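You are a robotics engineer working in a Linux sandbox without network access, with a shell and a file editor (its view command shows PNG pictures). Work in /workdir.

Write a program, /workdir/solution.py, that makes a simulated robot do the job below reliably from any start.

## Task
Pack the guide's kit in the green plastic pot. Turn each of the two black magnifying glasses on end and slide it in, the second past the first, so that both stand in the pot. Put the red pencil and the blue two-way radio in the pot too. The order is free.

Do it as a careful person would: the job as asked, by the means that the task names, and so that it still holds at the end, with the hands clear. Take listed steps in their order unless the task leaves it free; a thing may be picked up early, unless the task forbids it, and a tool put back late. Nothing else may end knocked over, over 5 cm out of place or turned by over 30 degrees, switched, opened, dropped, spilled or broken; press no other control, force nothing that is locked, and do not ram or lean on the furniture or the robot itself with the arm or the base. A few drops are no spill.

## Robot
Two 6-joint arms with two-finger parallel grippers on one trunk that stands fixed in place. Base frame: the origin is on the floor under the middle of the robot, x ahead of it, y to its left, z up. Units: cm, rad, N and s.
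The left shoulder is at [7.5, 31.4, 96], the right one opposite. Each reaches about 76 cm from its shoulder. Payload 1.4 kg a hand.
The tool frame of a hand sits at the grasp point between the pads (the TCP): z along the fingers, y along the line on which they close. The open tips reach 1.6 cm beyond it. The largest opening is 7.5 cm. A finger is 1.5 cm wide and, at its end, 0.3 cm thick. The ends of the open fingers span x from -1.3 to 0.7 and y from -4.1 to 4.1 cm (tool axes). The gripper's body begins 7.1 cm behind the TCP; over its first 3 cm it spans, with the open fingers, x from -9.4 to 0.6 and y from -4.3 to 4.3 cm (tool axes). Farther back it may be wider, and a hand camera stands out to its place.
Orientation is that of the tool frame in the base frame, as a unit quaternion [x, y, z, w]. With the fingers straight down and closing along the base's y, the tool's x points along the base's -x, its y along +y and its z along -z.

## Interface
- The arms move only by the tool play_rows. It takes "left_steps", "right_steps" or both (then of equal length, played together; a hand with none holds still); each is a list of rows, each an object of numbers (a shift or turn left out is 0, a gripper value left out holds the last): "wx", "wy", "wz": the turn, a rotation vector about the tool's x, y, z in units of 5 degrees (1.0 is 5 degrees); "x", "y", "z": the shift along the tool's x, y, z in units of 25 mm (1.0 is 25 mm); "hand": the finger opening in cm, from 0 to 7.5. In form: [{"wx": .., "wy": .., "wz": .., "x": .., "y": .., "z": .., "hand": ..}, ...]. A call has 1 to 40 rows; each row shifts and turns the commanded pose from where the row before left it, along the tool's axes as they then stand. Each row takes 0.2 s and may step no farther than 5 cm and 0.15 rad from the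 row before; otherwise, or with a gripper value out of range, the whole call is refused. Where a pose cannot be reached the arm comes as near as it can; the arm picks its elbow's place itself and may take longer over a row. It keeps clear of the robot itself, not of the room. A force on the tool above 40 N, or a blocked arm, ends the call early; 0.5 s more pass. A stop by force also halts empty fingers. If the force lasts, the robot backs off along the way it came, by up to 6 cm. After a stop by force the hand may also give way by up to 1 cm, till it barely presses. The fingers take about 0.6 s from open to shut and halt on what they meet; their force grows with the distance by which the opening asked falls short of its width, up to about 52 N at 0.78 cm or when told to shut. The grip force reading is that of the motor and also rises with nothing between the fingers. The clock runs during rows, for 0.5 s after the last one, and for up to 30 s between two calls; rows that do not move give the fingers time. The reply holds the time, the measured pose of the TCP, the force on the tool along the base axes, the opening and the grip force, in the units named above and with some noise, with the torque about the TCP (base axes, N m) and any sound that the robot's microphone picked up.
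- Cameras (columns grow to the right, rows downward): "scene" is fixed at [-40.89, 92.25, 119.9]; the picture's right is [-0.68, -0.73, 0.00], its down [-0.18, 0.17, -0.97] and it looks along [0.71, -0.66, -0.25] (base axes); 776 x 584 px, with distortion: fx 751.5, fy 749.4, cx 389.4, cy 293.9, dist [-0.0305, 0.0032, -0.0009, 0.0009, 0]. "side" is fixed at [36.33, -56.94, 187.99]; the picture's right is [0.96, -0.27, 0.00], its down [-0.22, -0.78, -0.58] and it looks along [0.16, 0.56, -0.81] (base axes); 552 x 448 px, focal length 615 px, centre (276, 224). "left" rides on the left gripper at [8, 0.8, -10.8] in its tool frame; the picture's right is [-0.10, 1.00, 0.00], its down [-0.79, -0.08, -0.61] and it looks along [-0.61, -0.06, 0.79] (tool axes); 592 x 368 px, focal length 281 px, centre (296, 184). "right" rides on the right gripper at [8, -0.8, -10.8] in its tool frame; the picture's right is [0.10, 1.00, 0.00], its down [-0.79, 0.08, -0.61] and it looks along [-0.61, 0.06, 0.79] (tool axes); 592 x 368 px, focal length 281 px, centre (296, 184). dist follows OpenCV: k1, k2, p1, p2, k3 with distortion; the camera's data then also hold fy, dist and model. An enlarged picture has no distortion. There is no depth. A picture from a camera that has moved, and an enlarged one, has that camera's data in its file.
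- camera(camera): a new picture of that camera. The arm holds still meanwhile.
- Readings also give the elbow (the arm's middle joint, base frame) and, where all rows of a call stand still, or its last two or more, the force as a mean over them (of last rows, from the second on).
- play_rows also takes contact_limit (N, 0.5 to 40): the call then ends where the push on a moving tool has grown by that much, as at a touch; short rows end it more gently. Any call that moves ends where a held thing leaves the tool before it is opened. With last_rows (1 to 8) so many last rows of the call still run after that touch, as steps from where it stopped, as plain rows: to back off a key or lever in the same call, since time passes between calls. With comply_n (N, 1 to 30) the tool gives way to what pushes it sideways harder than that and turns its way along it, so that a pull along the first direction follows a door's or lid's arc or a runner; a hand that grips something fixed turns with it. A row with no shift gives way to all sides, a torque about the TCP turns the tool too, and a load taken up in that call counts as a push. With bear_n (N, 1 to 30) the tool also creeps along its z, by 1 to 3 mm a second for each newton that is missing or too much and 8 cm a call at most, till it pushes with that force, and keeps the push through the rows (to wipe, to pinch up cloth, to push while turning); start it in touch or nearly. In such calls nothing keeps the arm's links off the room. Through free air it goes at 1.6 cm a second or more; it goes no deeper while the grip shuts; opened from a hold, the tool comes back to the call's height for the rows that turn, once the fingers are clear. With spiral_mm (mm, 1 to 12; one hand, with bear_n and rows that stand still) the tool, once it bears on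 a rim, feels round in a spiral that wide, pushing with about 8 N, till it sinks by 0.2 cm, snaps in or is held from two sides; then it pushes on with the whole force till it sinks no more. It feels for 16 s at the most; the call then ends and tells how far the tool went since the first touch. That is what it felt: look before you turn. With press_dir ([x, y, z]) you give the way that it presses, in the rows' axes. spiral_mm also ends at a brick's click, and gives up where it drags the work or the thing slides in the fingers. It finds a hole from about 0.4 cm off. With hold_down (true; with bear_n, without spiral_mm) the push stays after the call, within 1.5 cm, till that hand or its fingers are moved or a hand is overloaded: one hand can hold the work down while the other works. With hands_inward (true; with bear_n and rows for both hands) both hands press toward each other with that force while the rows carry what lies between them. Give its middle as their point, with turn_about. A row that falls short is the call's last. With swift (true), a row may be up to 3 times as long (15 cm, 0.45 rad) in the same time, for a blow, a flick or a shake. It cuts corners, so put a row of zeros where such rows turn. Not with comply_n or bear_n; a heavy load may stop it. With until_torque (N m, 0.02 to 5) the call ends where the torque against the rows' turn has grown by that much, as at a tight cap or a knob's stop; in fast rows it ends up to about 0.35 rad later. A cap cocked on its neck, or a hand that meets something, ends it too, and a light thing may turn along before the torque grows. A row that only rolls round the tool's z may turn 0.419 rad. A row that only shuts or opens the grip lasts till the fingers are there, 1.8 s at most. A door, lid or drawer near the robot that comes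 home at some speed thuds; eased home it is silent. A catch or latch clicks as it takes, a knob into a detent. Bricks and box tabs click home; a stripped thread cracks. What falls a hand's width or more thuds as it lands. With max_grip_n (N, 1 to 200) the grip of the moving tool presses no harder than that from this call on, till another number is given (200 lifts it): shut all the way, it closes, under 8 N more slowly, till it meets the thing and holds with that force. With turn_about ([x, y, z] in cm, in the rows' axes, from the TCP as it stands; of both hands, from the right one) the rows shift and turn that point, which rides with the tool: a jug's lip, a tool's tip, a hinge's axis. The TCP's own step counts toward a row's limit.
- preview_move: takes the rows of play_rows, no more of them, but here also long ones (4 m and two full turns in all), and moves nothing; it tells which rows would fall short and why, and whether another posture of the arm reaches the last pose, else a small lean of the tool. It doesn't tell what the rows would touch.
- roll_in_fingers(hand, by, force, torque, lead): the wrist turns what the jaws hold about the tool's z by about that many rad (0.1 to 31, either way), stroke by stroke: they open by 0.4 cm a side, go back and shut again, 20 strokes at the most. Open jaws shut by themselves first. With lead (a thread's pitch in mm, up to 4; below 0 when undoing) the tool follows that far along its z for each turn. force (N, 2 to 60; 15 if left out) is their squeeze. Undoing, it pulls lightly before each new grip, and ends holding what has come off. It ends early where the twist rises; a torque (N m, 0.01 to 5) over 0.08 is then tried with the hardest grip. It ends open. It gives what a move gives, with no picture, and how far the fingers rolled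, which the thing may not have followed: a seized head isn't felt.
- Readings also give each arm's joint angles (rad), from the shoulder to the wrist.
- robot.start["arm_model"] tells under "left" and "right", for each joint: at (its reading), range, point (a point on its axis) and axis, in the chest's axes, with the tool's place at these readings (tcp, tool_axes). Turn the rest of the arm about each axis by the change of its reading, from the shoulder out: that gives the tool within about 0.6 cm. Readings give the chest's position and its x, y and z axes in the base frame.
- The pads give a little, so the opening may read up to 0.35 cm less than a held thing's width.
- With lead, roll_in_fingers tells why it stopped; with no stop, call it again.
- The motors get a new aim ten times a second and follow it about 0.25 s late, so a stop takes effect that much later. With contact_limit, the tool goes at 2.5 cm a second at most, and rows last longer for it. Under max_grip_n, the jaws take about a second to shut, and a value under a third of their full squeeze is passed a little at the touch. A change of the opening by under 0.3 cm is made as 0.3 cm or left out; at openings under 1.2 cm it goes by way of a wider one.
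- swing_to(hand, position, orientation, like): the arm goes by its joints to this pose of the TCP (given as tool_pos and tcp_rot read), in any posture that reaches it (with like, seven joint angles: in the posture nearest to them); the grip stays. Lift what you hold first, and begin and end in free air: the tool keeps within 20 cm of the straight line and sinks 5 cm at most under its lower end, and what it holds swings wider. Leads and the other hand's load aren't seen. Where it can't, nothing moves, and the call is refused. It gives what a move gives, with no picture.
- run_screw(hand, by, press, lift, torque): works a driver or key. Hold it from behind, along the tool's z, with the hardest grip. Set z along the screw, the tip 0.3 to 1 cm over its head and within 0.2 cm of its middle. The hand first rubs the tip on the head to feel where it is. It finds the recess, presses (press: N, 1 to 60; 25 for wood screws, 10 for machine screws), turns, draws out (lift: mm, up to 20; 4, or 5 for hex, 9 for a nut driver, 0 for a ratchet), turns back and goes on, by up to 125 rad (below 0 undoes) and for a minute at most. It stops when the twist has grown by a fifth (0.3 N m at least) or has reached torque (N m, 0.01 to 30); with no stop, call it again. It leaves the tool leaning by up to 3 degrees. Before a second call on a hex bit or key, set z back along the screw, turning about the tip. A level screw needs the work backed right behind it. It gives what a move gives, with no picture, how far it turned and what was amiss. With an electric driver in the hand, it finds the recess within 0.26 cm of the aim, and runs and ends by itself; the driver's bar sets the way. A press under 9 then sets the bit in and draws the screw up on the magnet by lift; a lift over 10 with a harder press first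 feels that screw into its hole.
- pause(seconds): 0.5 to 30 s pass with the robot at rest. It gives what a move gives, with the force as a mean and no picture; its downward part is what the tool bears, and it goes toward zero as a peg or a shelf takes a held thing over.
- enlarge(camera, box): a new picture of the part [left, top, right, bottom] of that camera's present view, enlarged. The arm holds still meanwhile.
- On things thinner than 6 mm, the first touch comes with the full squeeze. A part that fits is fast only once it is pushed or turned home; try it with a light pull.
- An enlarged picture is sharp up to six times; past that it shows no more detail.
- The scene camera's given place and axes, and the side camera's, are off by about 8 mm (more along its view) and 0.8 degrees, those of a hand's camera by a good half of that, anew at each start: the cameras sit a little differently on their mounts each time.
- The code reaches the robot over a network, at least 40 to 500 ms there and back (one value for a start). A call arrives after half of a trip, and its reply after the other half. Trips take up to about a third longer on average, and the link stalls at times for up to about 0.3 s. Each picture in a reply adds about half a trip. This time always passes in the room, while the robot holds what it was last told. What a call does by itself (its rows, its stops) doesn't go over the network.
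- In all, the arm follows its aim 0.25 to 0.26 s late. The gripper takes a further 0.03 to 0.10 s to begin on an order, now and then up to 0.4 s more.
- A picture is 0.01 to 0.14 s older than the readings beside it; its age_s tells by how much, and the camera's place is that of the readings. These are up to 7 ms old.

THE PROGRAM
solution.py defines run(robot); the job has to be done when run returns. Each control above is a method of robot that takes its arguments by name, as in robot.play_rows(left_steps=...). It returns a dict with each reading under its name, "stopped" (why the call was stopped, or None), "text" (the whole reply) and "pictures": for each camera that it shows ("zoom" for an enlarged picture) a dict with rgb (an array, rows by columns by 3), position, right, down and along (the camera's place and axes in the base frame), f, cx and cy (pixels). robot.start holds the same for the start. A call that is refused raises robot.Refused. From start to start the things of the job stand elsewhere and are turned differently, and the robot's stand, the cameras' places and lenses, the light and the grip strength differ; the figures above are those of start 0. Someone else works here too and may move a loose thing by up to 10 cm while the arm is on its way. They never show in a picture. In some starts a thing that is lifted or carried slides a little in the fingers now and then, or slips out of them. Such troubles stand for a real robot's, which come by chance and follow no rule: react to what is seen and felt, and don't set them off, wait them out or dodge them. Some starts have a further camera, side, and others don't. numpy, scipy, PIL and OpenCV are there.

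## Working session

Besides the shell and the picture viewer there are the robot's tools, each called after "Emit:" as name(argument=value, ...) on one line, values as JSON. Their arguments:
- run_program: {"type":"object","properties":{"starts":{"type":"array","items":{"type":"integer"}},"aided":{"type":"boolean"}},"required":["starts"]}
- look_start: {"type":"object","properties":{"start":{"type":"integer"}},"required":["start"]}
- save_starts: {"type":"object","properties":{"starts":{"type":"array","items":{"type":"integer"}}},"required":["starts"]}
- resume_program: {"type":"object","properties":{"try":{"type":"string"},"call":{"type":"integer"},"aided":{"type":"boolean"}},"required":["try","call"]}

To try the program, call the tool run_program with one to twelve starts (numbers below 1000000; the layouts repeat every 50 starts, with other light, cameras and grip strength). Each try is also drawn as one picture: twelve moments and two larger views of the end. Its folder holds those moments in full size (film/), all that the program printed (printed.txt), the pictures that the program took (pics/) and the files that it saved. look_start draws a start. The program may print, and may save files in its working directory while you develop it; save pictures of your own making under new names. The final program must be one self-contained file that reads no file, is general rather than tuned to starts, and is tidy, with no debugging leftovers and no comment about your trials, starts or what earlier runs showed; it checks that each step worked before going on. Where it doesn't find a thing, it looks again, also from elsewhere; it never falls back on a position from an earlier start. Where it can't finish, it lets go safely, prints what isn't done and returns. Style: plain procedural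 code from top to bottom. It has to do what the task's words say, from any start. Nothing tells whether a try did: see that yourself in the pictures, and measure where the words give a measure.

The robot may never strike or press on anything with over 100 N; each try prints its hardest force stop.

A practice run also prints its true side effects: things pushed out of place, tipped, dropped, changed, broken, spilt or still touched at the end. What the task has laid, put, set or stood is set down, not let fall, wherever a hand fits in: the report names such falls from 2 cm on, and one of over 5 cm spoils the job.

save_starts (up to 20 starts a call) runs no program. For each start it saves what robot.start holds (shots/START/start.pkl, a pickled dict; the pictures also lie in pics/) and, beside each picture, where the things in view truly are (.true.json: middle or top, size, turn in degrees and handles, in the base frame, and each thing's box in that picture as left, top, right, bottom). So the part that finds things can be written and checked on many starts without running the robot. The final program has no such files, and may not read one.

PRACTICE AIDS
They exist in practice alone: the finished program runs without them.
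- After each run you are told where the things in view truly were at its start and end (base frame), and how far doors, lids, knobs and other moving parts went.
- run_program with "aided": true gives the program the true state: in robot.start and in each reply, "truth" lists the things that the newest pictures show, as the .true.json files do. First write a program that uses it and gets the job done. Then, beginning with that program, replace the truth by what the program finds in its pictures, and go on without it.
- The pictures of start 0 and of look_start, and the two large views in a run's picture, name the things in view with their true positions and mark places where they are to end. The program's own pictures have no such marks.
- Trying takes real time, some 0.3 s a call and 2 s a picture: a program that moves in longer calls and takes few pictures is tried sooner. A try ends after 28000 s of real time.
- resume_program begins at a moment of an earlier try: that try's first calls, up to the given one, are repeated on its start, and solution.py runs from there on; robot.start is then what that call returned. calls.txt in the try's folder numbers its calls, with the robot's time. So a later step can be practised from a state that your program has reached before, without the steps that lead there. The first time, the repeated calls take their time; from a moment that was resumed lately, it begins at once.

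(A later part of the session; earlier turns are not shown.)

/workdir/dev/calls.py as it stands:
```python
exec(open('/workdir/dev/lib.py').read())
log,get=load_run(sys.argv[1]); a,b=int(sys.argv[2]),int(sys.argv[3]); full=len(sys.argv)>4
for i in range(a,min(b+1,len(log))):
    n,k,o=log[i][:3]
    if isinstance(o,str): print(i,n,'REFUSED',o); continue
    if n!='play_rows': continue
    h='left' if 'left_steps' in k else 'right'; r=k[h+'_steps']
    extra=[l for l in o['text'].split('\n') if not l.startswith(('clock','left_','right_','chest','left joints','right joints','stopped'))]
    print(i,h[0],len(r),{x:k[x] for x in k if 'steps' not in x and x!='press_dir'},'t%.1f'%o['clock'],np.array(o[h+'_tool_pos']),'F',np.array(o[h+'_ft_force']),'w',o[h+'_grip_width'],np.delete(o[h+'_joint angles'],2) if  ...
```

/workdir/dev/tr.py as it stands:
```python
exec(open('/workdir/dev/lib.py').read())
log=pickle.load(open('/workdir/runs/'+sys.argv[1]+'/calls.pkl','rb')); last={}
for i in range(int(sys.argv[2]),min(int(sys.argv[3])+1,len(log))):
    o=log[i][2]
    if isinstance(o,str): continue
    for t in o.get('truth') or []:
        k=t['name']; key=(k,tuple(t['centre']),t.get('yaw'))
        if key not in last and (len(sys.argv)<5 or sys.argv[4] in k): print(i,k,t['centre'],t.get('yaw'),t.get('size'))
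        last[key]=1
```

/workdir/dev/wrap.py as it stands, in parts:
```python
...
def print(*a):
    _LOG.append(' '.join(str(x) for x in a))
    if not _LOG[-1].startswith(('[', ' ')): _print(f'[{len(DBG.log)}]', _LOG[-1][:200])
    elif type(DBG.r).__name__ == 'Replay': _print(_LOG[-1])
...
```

Emit:
run_program(starts=[13,18,19,20,21,22,23,24,26,28,29,32], aided=true)

```text
start 13: the program ran to its end; ended at 389 s after 249 calls; force stops 0; side effects: none; picture: runs/017_start13/film.png
truly, at the start (base frame, cm): magnifying glass middle [40.4, 24.6, 70.6], turned 120.0 degrees; plastic plant pot middle [57.9, -10.7, 76.0], turned -89.0 degrees; magnifying glass middle [37.9, 4.2, 70.6], turned 144.0 degrees; coloured pencil middle [38.6, -12.2, 70.4], turned -93.0 degrees; two-way radio middle [47.5, -29.9, 79.2], turned 40.0 degrees; award certificate stand middle [56.0, 50.3, 92.0], turned -88.0 degrees; computer mouse middle [40.2, 50.3, 71.9], turned -60.0 degrees
truly, at the end (base frame, cm): magnifying glass middle [59.7, -8.6, 79.2], turned 61.0 degrees; plastic plant pot middle [58.0, -10.5, 76.0], turned -90.0 degrees; magnifying glass middle [60.9, -9.9, 79.5], turned 18.0 degrees; coloured pencil middle [57.1, -6.7, 77.4], turned 64.0 degrees; two-way radio middle [55.9, -11.0, 79.6], turned 106.0 degrees; award certificate stand middle [56.0, 50.3, 92.0], turned -88.0 degrees; computer mouse middle [40.2, 50.3, 71.9], turned -60.0 degrees
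truly, parts that move: magnifier cupboard door turns from 0 (shut) to 100 (open) degrees: 0 at the start, 0 to 0 on the way, 0 at the end; binocular cupboard door turns from 0 (shut) to 100 (open) degrees: 0 at the start, 0 to 0 on the way, 0 at the end
[17] Setback: the second glass has been moved
[250] The kit is packed.
real 1118 cpu 83

start 18: the program ran to its end; ended at 364 s after 244 calls; force stops 0; side effects: none; picture: runs/017_start18/film.png
truly, at the start (base frame, cm): magnifying glass middle [55.1, 37.4, 70.6], turned 180.0 degrees; plastic plant pot middle [62.5, 8.5, 76.0], turned 82.0 degrees; magnifying glass middle [48.5, 11.4, 70.6], turned -90.0 degrees; coloured pencil middle [45.3, -14.6, 70.4], turned -8.0 degrees; two-way radio middle [58.6, -8.9, 79.2], turned 42.0 degrees; computer mouse middle [50.2, 58.3, 71.9], turned -60.0 degrees; award certificate stand middle [66.0, 58.3, 92.0], turned -88.0 degrees
truly, at the end (base frame, cm): magnifying glass middle [65.8, 7.9, 79.0], turned -2.0 degrees; plastic plant pot middle [62.9, 8.3, 76.0], turned 82.0 degrees; magnifying glass middle [66.3, 6.6, 79.0], turned -4.0 degrees; coloured pencil middle [59.7, 4.7, 77.4], turned 138.0 degrees; two-way radio middle [61.3, 9.8, 79.6], turned 45.0 degrees; computer mouse middle [50.2, 58.3, 71.9], turned -60.0 degrees
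truly, parts that move: magnifier cupboard door turns from 0 (shut) to 100 (open) degrees: 0 at the start, 0 to 0 on the way, 0 at the end; reference book cupboard door turns from 0 (shut) to 100 (open) degrees: 0 at the start, 0 to 0 on the way, 0 at the end; binocular cupboard door turns from 0 (shut) to 100 (open) degrees: 0 at the start, 0 to 0 on the way, 0 at the end
[136] Setback: right hand out of reach, approached as far as the arm can: row 28 (row 28: the arm would meet the other arm; short by 0.3 cm and 0.0 rad)
[143] Setback: left hand out of reach, approached as far as the arm can: row 1 (row 1: the arm would meet the other arm; short by 0.5 cm and 0.0 rad)
[207] Setback: something is in the way of the right hand
[245] The kit is packed.
real 1126 cpu 69

start 19: the program ran to its end; ended at 262 s after 192 calls; force stops 0; side effects: none; picture: runs/017_start19/film.png
truly, at the start (base frame, cm): magnifying glass middle [52.4, 36.3, 70.6], turned -42.0 degrees; plastic plant pot middle [62.2, 12.7, 76.0], turned 126.0 degrees; magnifying glass middle [41.2, 12.8, 70.6], turned -107.0 degrees; coloured pencil middle [41.3, -5.6, 70.4], turned -67.0 degrees; two-way radio middle [54.0, -19.6, 79.2], turned 159.0 degrees; computer mouse middle [45.2, 63.4, 71.9], turned -60.0 degrees; award certificate stand middle [61.0, 63.4, 92.0], turned -88.0 degrees
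truly, at the end (base frame, cm): magnifying glass middle [63.7, 9.2, 79.1], turned -94.0 degrees; plastic plant pot middle [63.5, 12.1, 76.0], turned 120.0 degrees; magnifying glass middle [66.2, 10.5, 79.4], turned -20.0 degrees; coloured pencil middle [65.8, 7.9, 77.4], turned 122.0 degrees; two-way radio middle [61.8, 13.5, 79.6], turned -130.0 degrees; computer mouse middle [45.2, 63.4, 71.9], turned -60.0 degrees
truly, parts that move: magnifier cupboard door turns from 0 (shut) to 100 (open) degrees: 0 at the start, 0 to 0 on the way, 0 at the end; binocular cupboard door turns from 0 (shut) to 100 (open) degrees: 0 at the start, 0 to 0 on the way, 0 at the end
[193] The kit is packed.
real 783 cpu 55

start 20: the program ran to its end; ended at 349 s after 250 calls; force stops 0; side effects: none; picture: runs/017_start20/film.png
truly, at the start (base frame, cm): magnifying glass middle [55.7, 34.5, 70.6], turned -159.0 degrees; plastic plant pot middle [64.9, 4.2, 76.0], turned -166.0 degrees; magnifying glass middle [48.5, 15.8, 70.6], turned -90.0 degrees; coloured pencil middle [48.4, -8.5, 70.4], turned -63.0 degrees; two-way radio middle [66.1, -26.6, 79.2], turned -82.0 degrees; computer mouse middle [50.2, 62.7, 71.9], turned -60.0 degrees
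truly, at the end (base frame, cm): magnifying glass middle [67.2, 3.7, 79.4], turned -16.0 degrees; plastic plant pot middle [65.0, 4.1, 76.0], turned -166.0 degrees; magnifying glass middle [68.7, 4.2, 79.0], turned 22.0 degrees; coloured pencil middle [66.8, -0.5, 83.3], turned 46.0 degrees; two-way radio middle [62.9, 4.9, 79.6], turned -112.0 degrees
truly, parts that move: magnifier cupboard door turns from 0 (shut) to 100 (open) degrees: 0 at the start, 0 to 0 on the way, 0 at the end; reference book cupboard door turns from 0 (shut) to 100 (open) degrees: 0 at the start, 0 to 0 on the way, 0 at the end; binocular cupboard door turns from 0 (shut) to 100 (open) degrees: 0 at the start, 0 to 0 on the way, 0 at the end
[78] Setback: the second glass is not in the fingers
[251] The kit is packed.
real 993 cpu 67

start 21: the program ran to its end; ended at 407 s after 266 calls; force stops 0; side effects: none; picture: runs/017_start21/film.png
truly, at the start (base frame, cm): magnifying glass middle [58.0, 29.8, 70.6], turned -117.0 degrees; plastic plant pot middle [62.3, 7.9, 76.0], turned -69.0 degrees; magnifying glass middle [40.3, 9.3, 70.6], turned -173.0 degrees; coloured pencil middle [58.6, -8.9, 70.4], turned -79.0 degrees; two-way radio middle [48.6, -19.7, 79.2], turned 29.0 degrees; computer mouse middle [45.2, 59.7, 71.9], turned -60.0 degrees; award certificate stand middle [61.0, 59.7, 92.0], turned -88.0 degrees
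truly, at the end (base frame, cm): magnifying glass middle [66.4, 6.7, 79.3], turned -23.0 degrees; plastic plant pot middle [63.2, 7.9, 76.0], turned -73.0 degrees; magnifying glass middle [65.9, 8.8, 79.0], turned 26.0 degrees; coloured pencil middle [61.8, 4.2, 77.4], turned 148.0 degrees; two-way radio middle [61.1, 8.5, 79.6], turned 72.0 degrees; computer mouse middle [45.2, 59.7, 71.9], turned -60.0 degrees; award certificate stand middle [61.0, 59.7, 92.0], turned -88.0 degrees
truly, parts that move: magnifier cupboard door turns from 0 (shut) to 100 (open) degrees: 0 at the start, 0 to 0 on the way, 0 at the end; binocular cupboard door turns from 0 (shut) to 100 (open) degrees: 0 at the start, 0 to 0 on the way, 0 at the end
[267] The kit is packed.
real 1152 cpu 82

start 22: the program ran to its end; ended at 504 s after 295 calls; force stops 0; side effects: none; picture: runs/017_start22/film.png
truly, at the start (base frame, cm): magnifying glass middle [53.4, 29.9, 70.6], turned 36.0 degrees; plastic plant pot middle [57.2, 1.4, 76.0], turned -167.0 degrees; magnifying glass middle [37.8, 13.9, 70.6], turned -180.0 degrees; coloured pencil middle [37.8, -16.6, 70.4], turned -127.0 degrees; two-way radio middle [55.7, -15.9, 79.2], turned -70.0 degrees; computer mouse middle [40.2, 56.0, 71.9], turned -60.0 degrees; award certificate stand middle [56.0, 56.0, 92.0], turned -88.0 degrees
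truly, at the end (base frame, cm): magnifying glass middle [60.3, 0.9, 79.0], turned -20.0 degrees; plastic plant pot middle [57.3, 1.4, 76.0], turned -167.0 degrees; magnifying glass middle [59.8, 4.2, 79.0], turned 72.0 degrees; coloured pencil middle [55.3, 4.8, 77.4], turned 90.0 degrees; two-way radio middle [55.4, 0.3, 79.6], turned -60.0 degrees; award certificate stand middle [56.0, 56.0, 92.0], turned -88.0 degrees; computer mouse middle [40.2, 56.0, 71.9], turned -60.0 degrees
truly, parts that move: magnifier cupboard door turns from 0 (shut) to 100 (open) degrees: 0 at the start, 0 to 0 on the way, 0 at the end
[79] Setback: stopped in row 8 (left hand): the held thing left the tool; the commanded pose is now the measured one
[100] Setback: stopped in row 4 (left hand): the held thing left the tool; the commanded pose is now the measured one
[120] Setback: stopped in row 4 (left hand): the held thing left the tool; the commanded pose is now the measured one
[296] The kit is packed.
real 1401 cpu 97

start 23: the program ran to its end; ended at 374 s after 286 calls; force stops 0; side effects: none; picture: runs/017_start23/film.png
truly, at the start (base frame, cm): magnifying glass middle [44.5, 34.6, 70.6], turned 112.0 degrees; plastic plant pot middle [63.3, 19.0, 76.0], turned -89.0 degrees; magnifying glass middle [43.5, 13.9, 70.6], turned -90.0 degrees; coloured pencil middle [59.4, 1.4, 70.4], turned -35.0 degrees; two-way radio middle [59.5, -14.5, 79.2], turned -96.0 degrees; computer mouse middle [45.2, 60.9, 71.9], turned -60.0 degrees; award certificate stand middle [61.0, 60.9, 92.0], turned -88.0 degrees
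truly, at the end (base frame, cm): magnifying glass middle [66.7, 18.5, 79.3], turned -7.0 degrees; plastic plant pot middle [63.3, 18.9, 76.0], turned -89.0 degrees; magnifying glass middle [65.8, 20.3, 79.0], turned 35.0 degrees; coloured pencil middle [67.4, 19.5, 77.0], turned 88.0 degrees; two-way radio middle [61.1, 19.3, 79.6], turned -98.0 degrees; computer mouse middle [45.2, 60.9, 71.9], turned -60.0 degrees; award certificate stand middle [61.0, 60.9, 92.0], turned -88.0 degrees
truly, parts that move: reference book cupboard door turns from 0 (shut) to 100 (open) degrees: 0 at the start, 0 to 0 on the way, 0 at the end; magnifier cupboard door turns from 0 (shut) to 100 (open) degrees: 0 at the start, 0 to 0 on the way, 0 at the end; binocular cupboard door turns from 0 (shut) to 100 (open) degrees: 0 at the start, 0 to 0 on the way, 0 at the end
[24] Setback: the first glass is not in the fingers
[44] Setback: the first glass is not in the fingers
[287] The kit is packed.
real 1088 cpu 78

start 24: the program ran to its end; ended at 373 s after 266 calls; force stops 0; side effects: none; picture: runs/017_start24/film.png
truly, at the start (base frame, cm): magnifying glass middle [57.7, 20.7, 70.6], turned -88.0 degrees; plastic plant pot middle [69.7, -5.3, 76.0], turned 122.0 degrees; magnifying glass middle [44.2, 1.1, 70.6], turned -90.0 degrees; coloured pencil middle [47.5, -27.8, 70.4], turned -83.0 degrees; two-way radio middle [55.0, -20.8, 79.2], turned 125.0 degrees; computer mouse middle [45.9, 48.0, 71.9], turned -60.0 degrees; award certificate stand middle [61.7, 48.0, 92.0], turned -88.0 degrees
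truly, at the end (base frame, cm): magnifying glass middle [72.0, -4.2, 79.4], turned 13.0 degrees; plastic plant pot middle [70.1, -5.1, 76.0], turned 124.0 degrees; magnifying glass middle [73.3, -4.2, 79.3], turned 9.0 degrees; coloured pencil middle [68.0, -1.7, 77.4], turned -97.0 degrees; two-way radio middle [68.0, -6.0, 79.6], turned 113.0 degrees; computer mouse middle [45.9, 48.0, 71.9], turned -60.0 degrees; award certificate stand middle [61.7, 48.0, 92.0], turned -88.0 degrees
truly, parts that move: binocular cupboard door turns from 0 (shut) to 100 (open) degrees: 0 at the start, 0 to 0 on the way, 0 at the end; magnifier cupboard door turns from 0 (shut) to 100 (open) degrees: 0 at the start, 0 to 0 on the way, 0 at the end
[17] Setback: the second glass has been moved
[118] Setback: stopped in row 4 (right hand): the held thing left the tool; the commanded pose is now the measured one
[267] The kit is packed.
real 1099 cpu 71

start 26: the program ran to its end; ended at 333 s after 236 calls; force stops 0; side effects: none; picture: runs/017_start26/film.png
truly, at the start (base frame, cm): magnifying glass middle [61.2, 17.6, 70.6], turned -54.0 degrees; plastic plant pot middle [59.2, -6.6, 76.0], turned 99.0 degrees; magnifying glass middle [43.5, 1.0, 70.6], turned -90.0 degrees; coloured pencil middle [42.3, -27.0, 70.4], turned -1.0 degrees; two-way radio middle [49.9, -22.0, 79.2], turned 9.0 degrees; computer mouse middle [45.2, 47.9, 71.9], turned -60.0 degrees; award certificate stand middle [61.0, 47.9, 92.0], turned -88.0 degrees
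truly, at the end (base frame, cm): magnifying glass middle [61.1, -9.0, 79.0], turned -66.0 degrees; plastic plant pot middle [59.4, -6.7, 76.0], turned 99.0 degrees; magnifying glass middle [63.1, -7.4, 79.1], turned 9.0 degrees; coloured pencil middle [56.9, -9.6, 77.4], turned 149.0 degrees; two-way radio middle [57.3, -5.8, 79.6], turned 65.0 degrees; computer mouse middle [45.2, 47.9, 71.9], turned -60.0 degrees; award certificate stand middle [61.0, 47.9, 92.0], turned -88.0 degrees
truly, parts that move: binocular cupboard door turns from 0 (shut) to 100 (open) degrees: 0 at the start, 0 to 0 on the way, 0 at the end; magnifier cupboard door turns from 0 (shut) to 100 (open) degrees: 0 at the start, 0 to 0 on the way, 0 at the end
[98] Setback: stopped in row 1 (left hand): the held thing left the tool; the commanded pose is now the measured one
[237] The kit is packed.
real 957 cpu 65

start 28: the program ran to its end; ended at 382 s after 260 calls; force stops 0; side effects: none; picture: runs/017_start28/film.png
truly, at the start (base frame, cm): magnifying glass middle [47.0, 39.9, 70.6], turned -88.0 degrees; plastic plant pot middle [64.3, 19.1, 76.0], turned -163.0 degrees; magnifying glass middle [41.1, 15.7, 70.6], turned -68.0 degrees; coloured pencil middle [49.3, -13.2, 70.4], turned -76.0 degrees; two-way radio middle [59.3, -5.1, 79.2], turned -27.0 degrees
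truly, at the end (base frame, cm): magnifying glass middle [66.1, 20.1, 79.5], turned 17.0 degrees; plastic plant pot middle [64.4, 19.1, 76.0], turned -163.0 degrees; magnifying glass middle [66.2, 17.5, 79.2], turned -41.0 degrees; coloured pencil middle [64.4, 23.0, 77.4], turned 33.0 degrees; two-way radio middle [62.9, 17.5, 79.6], turned -44.0 degrees
truly, parts that move: magnifier cupboard door turns from 0 (shut) to 100 (open) degrees: 0 at the start, 0 to 0 on the way, 0 at the end; binocular cupboard door turns from 0 (shut) to 100 (open) degrees: 0 at the start, 0 to 0 on the way, 0 at the end
[224] Setback: something is in the way of the left hand
[261] The kit is packed.
real 1077 cpu 71

start 29: the program ran to its end; ended at 304 s after 222 calls; force stops 0; side effects: none; picture: runs/017_start29/film.png
truly, at the start (base frame, cm): magnifying glass middle [53.6, 25.8, 70.6], turned 2.0 degrees; plastic plant pot middle [65.3, -9.0, 76.0], turned 140.0 degrees; magnifying glass middle [48.0, 9.9, 70.6], turned 14.0 degrees; coloured pencil middle [50.8, -9.5, 70.4], turned 31.0 degrees; two-way radio middle [57.5, -28.4, 79.2], turned -166.0 degrees; computer mouse middle [50.2, 54.0, 71.9], turned -60.0 degrees; award certificate stand middle [66.0, 54.0, 92.0], turned -88.0 degrees
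truly, at the end (base frame, cm): magnifying glass middle [67.9, -9.2, 79.3], turned 1.0 degrees; plastic plant pot middle [65.6, -9.0, 76.0], turned 140.0 degrees; magnifying glass middle [68.7, -7.7, 79.3], turned 32.0 degrees; coloured pencil middle [65.0, -12.9, 77.4], turned 5.0 degrees; two-way radio middle [63.5, -9.7, 79.6], turned -72.0 degrees; computer mouse middle [50.2, 54.0, 71.9], turned -60.0 degrees
truly, parts that move: magnifier cupboard door turns from 0 (shut) to 100 (open) degrees: 0 at the start, 0 to 0 on the way, 0 at the end; binocular cupboard door turns from 0 (shut) to 100 (open) degrees: 0 at the start, 0 to 0 on the way, 0 at the end
[27] Setback: stopped in row 8 (left hand): the held thing left the tool; the commanded pose is now the measured one
[223] The kit is packed.
real 923 cpu 62

start 32: the program ran to its end; ended at 385 s after 228 calls; force stops 0; side effects: none; picture: runs/017_start32/film.png
truly, at the start (base frame, cm): magnifying glass middle [49.9, 29.8, 70.6], turned 150.0 degrees; plastic plant pot middle [57.1, 12.0, 76.0], turned 175.0 degrees; magnifying glass middle [43.5, 7.7, 70.6], turned -90.0 degrees; coloured pencil middle [42.4, -17.0, 70.4], turned 84.0 degrees; two-way radio middle [65.5, -19.8, 79.2], turned 124.0 degrees; computer mouse middle [45.2, 54.5, 71.9], turned -60.0 degrees; award certificate stand middle [61.0, 54.5, 92.0], turned -88.0 degrees
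truly, at the end (base frame, cm): magnifying glass middle [58.8, 13.1, 79.5], turned 33.0 degrees; plastic plant pot middle [57.3, 11.9, 76.0], turned 176.0 degrees; magnifying glass middle [60.0, 13.6, 79.4], turned 35.0 degrees; coloured pencil middle [55.0, 15.1, 77.4], turned 92.0 degrees; two-way radio middle [55.5, 10.8, 79.6], turned 121.0 degrees; computer mouse middle [45.2, 54.5, 71.9], turned -60.0 degrees; award certificate stand middle [61.0, 54.5, 92.0], turned -88.0 degrees
truly, parts that move: magnifier cupboard door turns from 0 (shut) to 100 (open) degrees: 0 at the start, 0 to 0 on the way, 0 at the end; binocular cupboard door turns from 0 (shut) to 100 (open) degrees: 0 at the start, 0 to 0 on the way, 0 at the end; reference book cupboard door turns from 0 (shut) to 100 (open) degrees: 0 at the start, 0 to 0 on the way, 0 at the end
[229] The kit is packed.
real 1092 cpu 70
```

```bash
cd /workdir; cat dev/pr.sh; grep -nE "PLAN|Setback" runs/017_start20/log.txt | cut -c1-170; tail -32 runs/017_start20/log.txt | cut -c1-220
```

```text
#!/bin/bash
# pr.sh run from to : compact printed log
f=/workdir/runs/$1/log.txt; [ -f $f ] || f=/workdir/runs/$1/printed.txt
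grep -vE "^(left|right|chest)[_ ]" $f | awk -v a=$2 -v b=$3 '{ if (match($0,/^\[[0-9]+\]/)) n=substr($0,2,RLENGTH-2)+0; if (n>=a && n<=b) print }' | cut -c1-${4:-210}
2:[12] PLAN first glass counter left insert at [0. 0.] cost 1.1 dip -0 s 15.0
10:[32] PLAN first glass held left insert at [0. 0.] cost 0.5 dip -0 s 15.0
24:[60] PLAN second glass counter left transfer [58. 28.] cost 3.9 dip -0 s 15.0
30:Setback: the second glass is not in the fingers
32:[84] PLAN second glass counter left transfer [58. 28.] cost 4.0 dip 24 s 15.5
38:[97] PLAN second glass held left transfer [58. 28.] cost 3.4 dip 24 s 15.5
42:[112] PLAN second glass counter left insert at [-1.   0.6] cost 1.1 dip 12 s 15.2
50:[127] PLAN second glass held left insert at [-1.   0.6] cost 0.5 dip 12 s 15.2
62:[148] PLAN radio counter right insert at [-2.   0.7] cost 1.2 dip 10 s 15.2
70:[167] PLAN radio held right insert at [-2.   0.7] cost 0.5 dip 10 s 15.2
84:[195] PLAN pencil counter left insert at [1.4 3.8] cost 1.8 dip 18 s 11.9
92:[217] PLAN pencil held left insert at [ 1.4 -3.8] cost 0.9 dip 18 s 11.9
  step lag [ 0.3  0.2 -2. ]
[183] look pot/c:sc8le7([65.0,4.1],-166.0) gla/p:sc4le8(-0.0 -0.0 0.1) gla/p:sc9le9(0.2 -0.0 0.0) pen/c:sc9le9 rad/h:sc6le6ri8(-0.1 -0.2 0.2) err [ 1 -2 -2] [-1  5 -8]
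  aside 0.4 pot 0.1
  step lag [0.2 0.  0. ]
[187] look pot/c:sc8le8([65.0,4.1],-166.0) gla/p:sc5le7(-0.1 0.0 0.1) gla/p:sc9le9(-0.1 0.0 -0.1) pen/c:sc9le9 rad/h:sc6le9ri7(-0.1 -0.2 0.1) err [ 1 -2 -1] [ 0  4 -8]
  aside 0.3 pot 0.2
  step lag [ 0.1 -0.   0.1]
  step lag [-0.  0.  0.]
[195] look pot/c:sc8le8([65.0,4.1],-166.0) gla/p:sc6(0.3 -0.0 0.2) gla/p:le8(0.2 -0.1 -0.1) pen/c:sc9le9 rad/p:sc9le5ri9(0.0 -0.1 0.3) err [ 1 -2 -3] [-2  3 -5]
[195] PLAN pencil counter left insert at [1.4 3.8] cost 1.8 dip 18 s 11.9
[202] look pot/c:sc8ri5([65.0,4.1],-166.0) gla/p:ri8(-0.1 0.9 -0.0) gla/p:sc9(-1.1 0.3 0.1) pen/c:sc9le9ri9 rad/p:sc9(0.2 0.2 0.1) err [ 1 -2 -3] [ 0  3 -1]
  hover off [ 0.6  2.  -0.1] [-1.2 -0.4 -0.8]
[207] look pot/c:sc8ri7([65.0,4.1],-166.0)(0.8 0.0 0.0) gla/p:ri9(0.2 0.7 -0.3) gla/p:sc9(-1.1 0.3 0.1) pen/c:sc9le9(-1.0 -0.4 -0.0) rad/p:sc9ri6(0.2 0.3 0.0) err [ 0 -1 -3] [ 0  3 -1]
  hover off [0.1 0.  0. ] [-0.2  0.  -0.1]
  step lag [ 0.5 -0.  -0. ]
  grasp off [0.8 0.8 0.2] [-0.3  0.3 -0.4]
  width 0.71 56.5
[217] PLAN pencil held left insert at [ 1.4 -3.8] cost 0.9 dip 18 s 11.9
[222] look pot/c:sc8ri9([65.0,4.1],-166.0) gla/p:sc6ri7(-0.0 0.2 0.0) gla/p:sc8(-1.2 0.1 0.0) pen/h:sc9ri9le9(0.1 0.2 -0.6) rad/p:sc9ri7(0.3 0.5 -0.0) err [5 0 1] [-1  5 -1]
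  line up [-1.4 -0.  -0. ] [-0.7 -0.7  0. ]
[228] look pot/c:sc8ri8([65.0,4.1],-166.0) gla/p:sc5ri6(-0.2 0.2 0.1) gla/p:sc8ri8(0.1 0.2 -0.0) pen/h:sc9ri9le9(0.1 0.2 -0.7) rad/p:sc9ri8(0.3 0.5 -0.0) err [4 0 1] [-1  5 -2]
  line up [-0.2 -0.3 -0. ] [-0.1 -0.4  0.3]
  step lag [ 0.1 -0.  -1.6]
[232] look pot/c:sc8ri8([65.0,4.1],-166.0) gla/p:sc6ri6(0.5 1.1 -0.4) gla/p:sc5ri5(-3.6 3.1 0.1) pen/h:sc9ri8le9(0.5 1.0 0.0) rad/p:sc9ri8(0.3 0.7 -0.1) err [5 0 1] [-2  4 -1]
  aside 0.6 pot 0.3
  step lag [-0.3  0.4 -1.6]
[236] look pot/c:sc8ri8([65.0,4.1],-166.0) gla/p:sc7ri7(0.2 0.6 -0.3) gla/p:sc5(-3.7 2.6 0.1) pen/h:sc9ri8le9(0.2 0.4 -0.5) rad/p:sc9ri7(0.3 0.7 -0.0) err [2 1 1] [-2  4 -1]
  aside 0.3 pot 0.3
  step lag [-1.1  0.4 -3.3]
[244] look pot/c:sc8ri8([65.0,4.1],-166.0) gla/p:sc4ri6(-0.1 -0.2 -0.1) gla/p:sc4(-3.7 2.2 0.1) pen/p:sc9le9ri8(-0.6 0.3 -4.8) rad/p:sc8(-0.2 -0.7 0.2) err [ 4 -1  0] [-1  5 -2]
[251] look pot/c:sc8ri9([65.0,4.1],-166.0) gla/p:sc5ri8(-0.3 -0.4 0.1) gla/p:sc6ri6(-3.8 2.4 0.5) pen/p:sc9le8(0.3 2.0 -5.3) rad/p:sc8ri6(0.2 0.4 0.1) err [ 1  0 -2] [ 2  5 -2]
The kit is packed.
```

View /workdir/runs/017_start20/film.png

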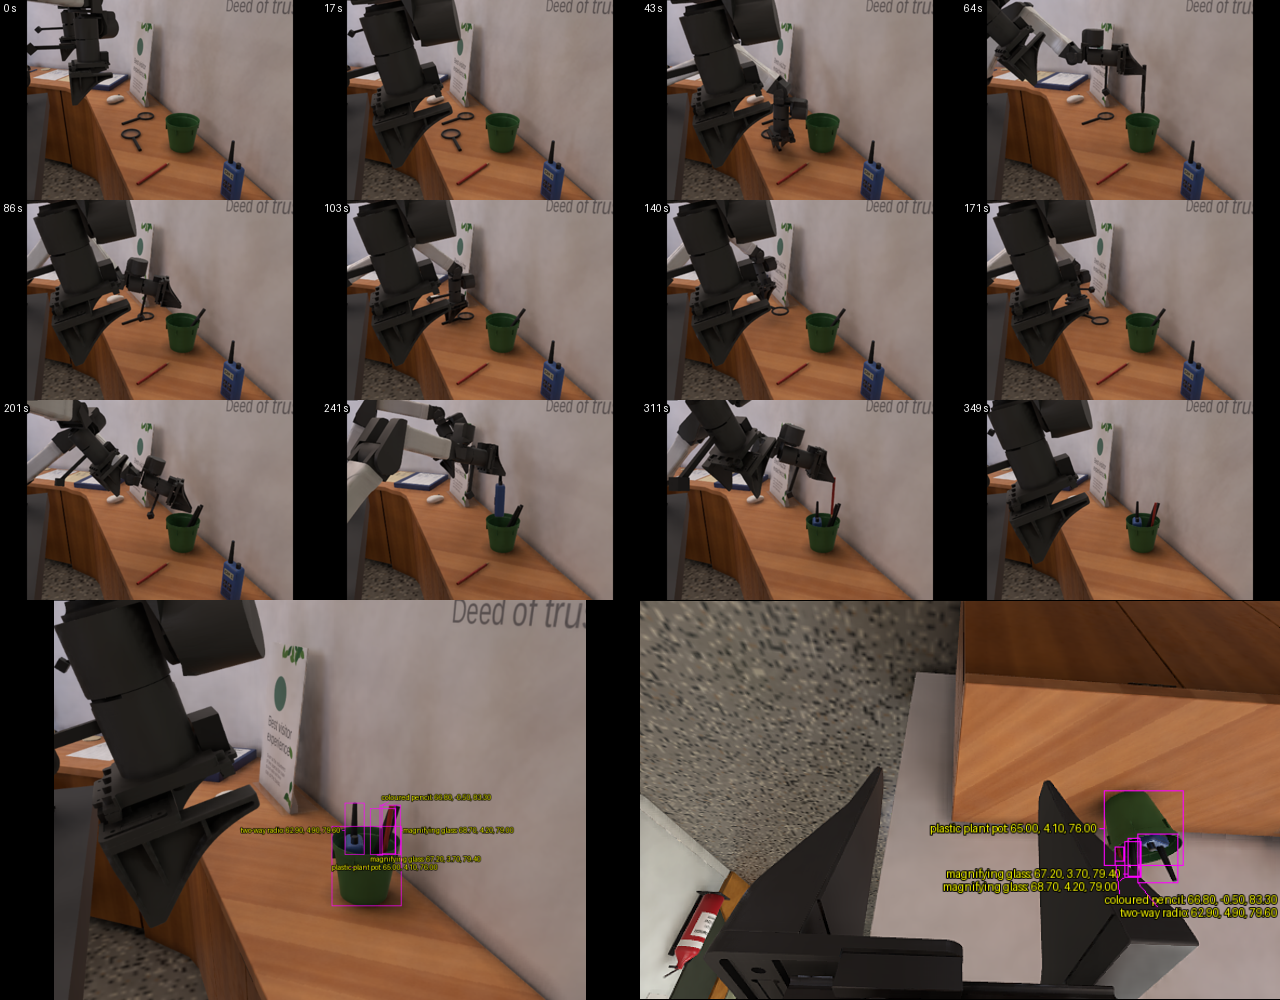

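```bash
cd /workdir && cat > dev/lag.py <<'E'
import sys,glob,re
for f in sorted(sum((glob.glob('/workdir/runs/%s*/log.txt'%p) for p in sys.argv[1:]),[])):
    cur=None;out=[]
    for l in open(f):
        m=re.match(r'\[(\d+)\] PLAN (.*?) (held|counter) (\w+) (\w+)( at \[.*?\])?',l)
        if m:
            cur=[m[2][:6]+'@'+m[1]+(m[6] or '')[3:]] if m[3]=='held' and m[5]=='insert' else None
            if cur: out.append(cur)
        elif cur is not None:
            m=re.match(r'  step lag \[(.*)\]',l)
            if m: v=[float(x) for x in m[1].split()]; cur.append('%.1f/%.1f'%((v[0]**2+v[1]**2)**.5,v[2]))
            if l.startswith('Setback'): cur.append('SB')
    print(f.split('/')[-2][4:],' | '.join(' '.join(c) for c in out).replace('  ',' '))
E
python3 dev/lag.py 014 017
```

```text
start10 first @37 [0. 0.] 0.1/-0.1 0.3/0.4 0.0/0.0 0.1/-0.3 | second@125 [-1.1 0.4] 0.1/-1.9 0.2/0.3 0.3/0.3 0.0/-0.3 | radio@170 [-2.  0.7] 0.1/-0.8 0.1/-1.0 0.1/0.1 0.0/-0.1 | pencil@222 [-1.4 -3.8] 0.1/-1.8 0.1/-0.0 0.3/-0.0 0.0/0.1
start11 second@27 [0. 0.] 0.2/-0.6 0.3/0.4 0.1/0.0 0.2/-0.6 | first @74 [-0.9 0.8] 0.1/-2.3 0.2/0.4 0.2/0.4 0.2/-0.3 | radio@118 [-1.6 1.4] 0.4/-1.1 0.1/-1.4 0.3/-0.4 0.0/0.1 | pencil@175 [-2. -3.5] 0.3/-1.6 0.1/0.0 0.2/-0.0 0.2/0.2
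start15 second@37 [0. 0.] 0.3/-1.4 0.4/0.4 0.2/0.2 0.1/-0.5 | first @123 [-1.  0.6] 0.2/-1.4 0.4/0.7 0.1/-0.1 0.3/-0.3 | radio@175 [-1.6 1.4] 0.4/-1.6 0.3/-0.1 0.0/-0.2 0.2/-0.1 | pencil@243 [-3.1 -2.6] 0.4/-1.7 0.3/0.1 0.1/0.3 0.1/-0.3
start17 first @33 [0. 0.] 0.1/-2.0 0.4/0.8 0.0/0.0 0.2/-0.4 | second@89 [-1.  0.6] 0.3/-1.7 0.5/0.6 0.1/-0.1 0.4/-0.3 | radio@142 [-2.  0.7] SB | radio@169 [-2.1 0.4] 0.2/-2.1 0.1/-0.4 0.5/-1.1 0.4/-0.3 | pencil@217 [-2. -3.5] 0.1/0.1 0.1/-0.2 0.1/-0.1 0.1/0.1
start2 second@32 [0. 0.] 0.1/-2.3 0.3/0.6 0.1/0.1 0.2/-0.4 | first @86 [-1. -0.6] 0.4/-0.6 0.3/0.2 0.1/0.3 0.1/0.2 | radio@137 [-1.9 -1.1] 0.1/0.7 0.2/-1.2 0.1/0.0 0.1/0.0 | pencil@193 [-2.6 3.1] SB | pencil@222 [-2.6 3.1] 0.2/-0.4 0.0/-0.1 0.1/0.3 0.1/0.3
start3 second@28 [0. 0.] 0.1/0.1 0.4/0.7 0.2/0.0 0.1/-0.5 | first @119 [-1.1 0.4] 0.2/0.1 0.3/0.2 0.2/0.2 0.1/-0.4 | radio@158 [-2.1 0.4] 0.4/-1.4 0.2/-0.2 0.1/-0.5 0.2/-0.0 | pencil@217 [-0. -4.] 0.3/0.1 0.2/0.6 0.4/-1.0 0.3/-1.6
start4 second@31 [0. 0.] SB | second@56 [0. 0.] 0.1/-0.5 0.1/0.6 0.2/-0.1 0.1/-0.6 | first @104 [-1.1 -0.4] 0.3/-1.6 0.1/0.0 0.1/0.1 0.3/-0.5 | radio@160 [-1.9 -1.1] 0.1/-0.5 0.1/0.0 0.3/-0.3 0.1/0.0 | pencil@208 [-2.6 3.1] SB
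start47 first @38 [0. 0.] 0.1/-1.4 0.3/0.5 0.1/-0.1 0.4/0.3 | second@95 [-0.9 -0.8] 0.1/-1.6 0.1/-0.0 0.4/0.7 0.3/-0.2 | radio@140 [-1.4 -1.6] 0.2/-1.5 0.2/-0.1 0.1/-0.2 0.3/-0.5 | pencil@196 [-3.5 2. ] 0.2/-1.8 0.1/0.1 0.1/0.2 0.0/0.1
start5 first @27 [0. 0.] 0.1/0.0 0.3/0.3 0.1/0.1 0.2/-0.2 | second@102 [-1. -0.6] 0.1/-1.4 0.3/0.0 0.2/0.2 0.0/0.0 | radio@147 [-1.9 -1.1] 0.3/-1.9 0.1/-0.5 0.6/-0.9 0.5/-1.0 | pencil@203 [ 2.6 -3.1] 0.4/-2.3 0.3/-0.3 0.4/0.8 0.1/0.1
start6 first @33 [0. 0.] 0.2/-1.6 0.3/0.7 0.0/0.0 0.1/-0.3 | second@123 [-1.  0.6] 0.1/-1.5 0.4/0.8 0.1/-0.1 0.2/-0.5 | radio@201 [-2.  0.7] SB | radio@243 [-2.  0.7] SB | radio@290 [-2.1 0.4] SB | radio@337 [-1.9 1.1] SB | radio@385 [0.7 2. ] SB | radio@432 [-2.  0.7] 0.1/-0.8 0.4/-0.0 0.5/-0.6 0.7/-0.6 | pencil@490 [-2. -3.5] 0.8/-0.5 0.1/0.1 0.1/0.0 0.1/-0.2
start7 second@35 [0. 0.] 0.3/-0.3 0.2/-0.0 0.4/0.3 0.1/0.3 | first @130 [-0.9 -0.8] 0.0/-1.3 0.1/0.1 0.2/0.1 0.4/0.3 | radio@179 [-1.4 -1.6] 0.1/-0.7 0.1/-0.5 0.2/-0.9 0.2/-0.9 | pencil@235 [-3.5 2. ] 0.3/-0.4 0.1/-0.1 0.1/0.2 0.1/0.4
start9 second@27 [0. 0.] 0.0/-1.1 0.0/0.1 0.1/0.0 0.2/0.1 | first @112 [-0.9 0.8] 0.1/0.0 0.1/0.1 0.4/0.4 0.0/-0.2 | radio@148 [-2.  0.7] 0.4/-1.6 0.4/-0.2 0.1/-0.2 0.1/-0.1 | pencil@197 [-2.6 -3.1] 0.0/-1.2 0.1/0.1 0.2/-0.1 0.1/-0.1
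start13 second@40 [0. 0.] 0.1/-0.7 0.4/0.5 0.0/-0.1 0.1/0.1 | first @89 [-1.1 -0.4] 0.1/-0.3 0.3/-0.2 0.1/0.1 0.2/-0.2 | radio@133 [-2. -0.7] 0.2/-1.3 0.1/-0.1 0.0/0.0 0.0/-0.1 | pencil@213 [-0.7 3.9] 0.3/-0.3 0.1/-0.0 0.2/0.0 0.1/0.0
start18 first @25 [0. 0.] 0.1/-1.3 0.2/0.6 0.0/-0.0 0.2/0.0 | second@95 [-0.9 0.8] 0.2/-1.2 0.4/0.5 0.1/0.0 0.1/-0.2 | radio@135 [-1.9 1.1] SB | radio@141 [-1.6 1.4] SB | radio@148 [-1.4 1.6] 0.6/-0.7 0.4/0.1 0.3/-0.3 0.2/-0.2 | pencil@193 [-1.7 2.1] 0.8/-5.2 SB | pencil@212 [-2.6 -3.1] 0.3/-0.4 0.1/0.1 0.0/-0.1 0.2/-0.4
start19 first @25 [0. 0.] 0.1/0.0 0.4/0.6 0.0/-0.1 0.0/-0.4 | second@63 [-0.9 0.8] 0.1/0.1 0.6/0.6 0.2/-0.0 0.1/0.0 | radio@103 [-1.6 1.4] 0.2/-1.5 0.2/-0.2 0.2/-0.3 0.2/-0.2 | pencil@155 [ 2. -3.5] 0.1/-1.4 0.1/-0.5 0.5/-2.9
start20 first @32 [0. 0.] 0.1/-1.6 0.4/0.5 0.1/-0.1 0.1/-0.4 | second@127 [-1.  0.6] 0.1/0.1 0.2/0.8 0.1/0.1 0.3/-0.6 | radio@167 [-2.  0.7] 0.4/-2.0 0.2/0.0 0.1/0.1 0.0/0.0 | pencil@217 [ 1.4 -3.8] 0.1/-1.6 0.5/-1.6 1.2/-3.3
start21 second@34 [0. 0.] 0.2/-0.5 0.1/-0.1 0.4/0.7 0.1/-0.6 | first @105 [-1.  0.6] 0.3/-0.3 0.0/-0.4 0.5/0.9 0.4/-0.3 | radio@150 [-2.  0.7] 0.2/-1.6 0.1/-0.3 0.4/-0.3 0.4/-0.5 | pencil@234 [-1.4 -3.8] 0.1/-0.6 0.2/-0.1 0.0/-0.0 0.1/0.1
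start22 first @30 [0. 0.] 0.1/-0.4 0.1/0.0 0.0/0.0 0.1/-0.0 | second@173 [-1. -0.6] 0.1/-1.7 0.2/-0.3 0.1/0.3 0.1/0.1 | radio@216 [-1.9 -1.1] 0.2/-1.4 0.0/-0.1 0.2/-0.2 0.2/-0.2 | pencil@262 [-1.4 3.8] 0.3/-0.4 0.0/0.2 0.1/-0.1 0.1/-0.1
start23 first @71 [0. 0.] 0.3/-1.9 0.2/0.4 0.2/0.2 0.0/-0.4 | second@119 [-1.2 0.2] 0.1/-0.0 0.2/0.3 0.3/0.3 0.1/-0.4 | radio@161 [-2.1 0.4] 0.3/-1.5 0.1/-0.1 0.1/-0.2 0.1/-0.4 | pencil@208 [ 3.1 -2.6] 0.2/-0.6 0.2/0.8 0.1/0.1 0.1/0.2
start24 second@34 [0. 0.] 0.1/-0.5 0.3/0.7 0.2/0.0 0.3/-0.8 | first @149 [-1.1 -0.4] 0.2/-0.4 0.3/-0.0 0.1/0.5 0.2/-0.2 | radio@187 [-2. -0.7] 0.4/-2.5 0.2/-0.3 0.1/-0.1 0.1/0.0 | pencil@235 [-2.  3.5] 0.1/0.1 0.1/-0.2 0.1/0.3 0.1/0.0
start26 first @25 [0. 0.] 0.1/-1.2 0.3/0.8 0.1/-0.0 0.1/-0.7 | second@97 [-0.9 0.8] SB | second@120 [-1.  0.6] 0.2/-0.3 0.1/-0.1 0.4/0.8 0.2/-0.3 | radio@159 [-2.  0.7] 0.0/0.9 0.0/-0.4 0.1/-1.3 0.3/-0.5 | pencil@204 [-2.6 -3.1] 0.1/-1.3 0.1/-0.1 0.0/0.3 0.1/-0.1
start28 first @32 [0. 0.] 0.2/-1.7 0.3/0.5 0.1/0.0 0.2/0.3 | second@92 [-0.9 -0.8] 0.1/-1.8 0.3/0.3 0.1/-0.1 0.2/0.2 | radio@144 [-1.4 -1.6] 0.1/-0.2 0.1/0.0 0.1/-0.0 0.1/-0.0 | pencil@202 [-2.  3.5] 0.1/-1.7 1.0/-3.4 SB | pencil@229 [0. 4.] 0.3/-0.6 0.0/0.2 0.0/-0.3 0.1/-0.0
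start29 second@25 [0. 0.] SB | second@47 [0. 0.] 0.1/-0.1 0.3/0.1 0.1/-0.3 0.1/-0.1 | first @98 [-1.2 -0.2] 0.1/-2.0 0.3/0.5 0.0/-0.2 0.2/-0.3 | radio@142 [-2. -0.7] 0.1/-0.6 0.2/-0.2 0.2/-0.3 0.4/-0.3 | pencil@191 [-0.7 -3.9] 0.3/-0.6 0.2/-0.0 0.0/0.1 0.0/-0.0
start32 first @29 [0. 0.] 0.4/-0.5 0.1/0.2 0.2/0.2 0.1/-0.2 | second@105 [-1. -0.6] 0.3/-1.7 0.0/0.3 0.1/-0.3 0.2/-0.1 | radio@153 [-1.9 -1.1] 0.0/-0.5 0.0/-0.1 0.2/-0.1 0.2/-0.2 | pencil@197 [-2.6 3.1] 0.1/-1.5 0.1/0.1 0.3/0.7 0.0/-0.1
```

```bash
cd /workdir && dev/pr.sh 017_start23 0 60 190; python3 dev/calls.py runs/017_start23 14 24 f | cut -c1-130;  python3 dev/tr.py 017_start23 12 50 magnif | cut -c1-120
```

```text
[12] look pot/c:sc9le9ri6ri9([63.3,19.0],-89.0) gla/c:sc9le9ri9le9le9ri9 gla/c:sc9le9ri9le9le9ri9ri9 pen/c:sc9le9ri9le9le9ri9ri9 rad/c:sc6le8ri9le8ri9 err [-1 -3  1] [ 1  4 -1]
[12] PLAN first glass counter left insert at [0. 0.] cost 1.1 dip -0 s 15.0
[17] look pot/c:sc9ri8([63.3,19.0],-89.0) gla/c:sc8 gla/c:sc9ri9 pen/c:sc9ri9 rad/c:sc7ri8 err [0 0 0] [ 1  4 -1]
  hover off [0.1 0.6 0.3] [ 0.1 -0.1 -0.2]
  step lag [-0.3 -0.1 -0.2]
  grasp off [-0.1  0.1 -0.1] [-0.2 -0.1 -0.8]
  width 0.0 40.1
Setback: the first glass is not in the fingers
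[31] look pot/c:sc9le8ri9([63.3,19.0],-89.0)(0.8 0.8 0.1) gla/c:sc9le9 gla/c:sc8le9ri9 pen/c:sc9le9ri9 rad/c:sc7le8ri8 err [-1 -3  1] [ 1  4 -1]
[31] PLAN first glass counter left insert at [0. 0.] cost 1.1 dip 24 s 15.4
[36] look pot/c:sc9ri9([63.3,19.0],-89.0) gla/c:sc9 gla/c:sc8ri9 pen/c:sc9ri9 rad/c:sc7ri9 err [1 0 1] [ 1  4 -1]
  hover off [0.  0.6 0.5] [ 0.1  0.1 -0.5]
  step lag [-0.3 -0.4 -0.6]
  grasp off [ 1.7  0.4 -0.4] [-0.3  0.3 -1. ]
  width 0.0 40.4
Setback: the first glass is not in the fingers
[51] look pot/c:sc9le9ri8([63.3,19.0],-89.0)(0.9 0.7 0.1) gla/c:sc9le9 gla/c:sc8le9ri9 pen/c:sc9le9ri9 rad/c:sc7le8ri8 err [-1 -3  1] [ 1  4 -1]
[51] PLAN first glass counter left insert at [0. 0.] cost 1.3 dip 6 s 15.1
[56] look pot/c:sc9ri8([63.3,19.0],-89.0) gla/c:sc8le7 gla/c:sc9ri9 pen/c:sc9ri9 rad/c:sc7ri8 err [ 0 -3  2] [ 0  4 -1]
  hover off [ 1.5  3.7 -0.3] [-1.2  0.1  0. ]
17 l 1 {} t30.4 [42.8  40.84 77.1 ] F [-4.1  0.   1.8] w 3.2 [-0.4   0.67  1.81  0.67  1.57  1.55] 
18 l 3 {} t31.6 [43.07 40.94 72.97] F [1.6 0.  2. ] w 3.2 [-0.4   0.78  1.82  0.54  1.57  1.55] 
19 l 1 {} t32.4 [42.96 40.9  72.73] F [-0.6  0.   2.2] w 3.2 [-0.4   0.79  1.81  0.54  1.57  1.55] 
20 l 9 {'bear_n': 3} t34.8 [42.94 40.9  72.41] F [-0.8  0.5  6.9] w 3.2 [-0.4   0.79  1.82  0.53  1.57  1.55] 
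21 l 1 {} t35.8 [42.99 40.93 72.39] F [-1.  -0.1  6.1] w 2.01 [-0.4   0.79  1.82  0.53  1.57  1.55] 
22 l 4 {'bear_n': 3} t37.2 [42.99 40.92 72.37] F [-0.4  0.4  7. ] w 2.01 [-0.4   0.79  1.82  0.53  1.57  1.55] 
23 l 1 {'max_grip_n': 200} t38.3 [43.07 40.9  72.34] F [-1.  -0.8  6.9] w 0.0 [-0.4   0.79  1.82  0.52  1.57  1.55] 
24 l 1 {} t39.3 [43.74 41.14 72.42] F [-1.9  0.5  5.9] w 3.2 [-0.4   0.79  1.82  0.5   1.57  1.55] 
12 magnifying glass [44.5, 34.6, 70.6] 112.0 [18.3, 8.6, 1.2]
12 magnifying glass [43.5, 13.9, 70.6] -90.0 [18.3, 8.6, 1.2]
18 magnifier cupboard door [35.3, 21.6, 35.5] None None
21 magnifying glass [44.7, 34.7, 70.6] 109.0 [18.3, 8.6, 1.2]
23 magnifying glass [45.1, 34.8, 70.6] 104.0 [18.3, 8.6, 1.2]
24 magnifying glass [44.7, 34.6, 70.6] 105.0 [18.3, 8.6, 1.2]
25 magnifying glass [44.7, 34.6, 70.6] 106.0 [18.3, 8.6, 1.2]
40 magnifying glass [44.8, 34.3, 70.6] 106.0 [18.3, 8.6, 1.2]
41 magnifying glass [45.1, 34.2, 70.6] 103.0 [18.3, 8.6, 1.2]
43 magnifying glass [45.5, 34.5, 70.6] 97.0 [18.3, 8.6, 1.2]
44 magnifying glass [45.0, 34.2, 70.6] 102.0 [18.3, 8.6, 1.2]
45 magnifying glass [44.9, 34.2, 70.6] 102.0 [18.3, 8.6, 1.2]
```

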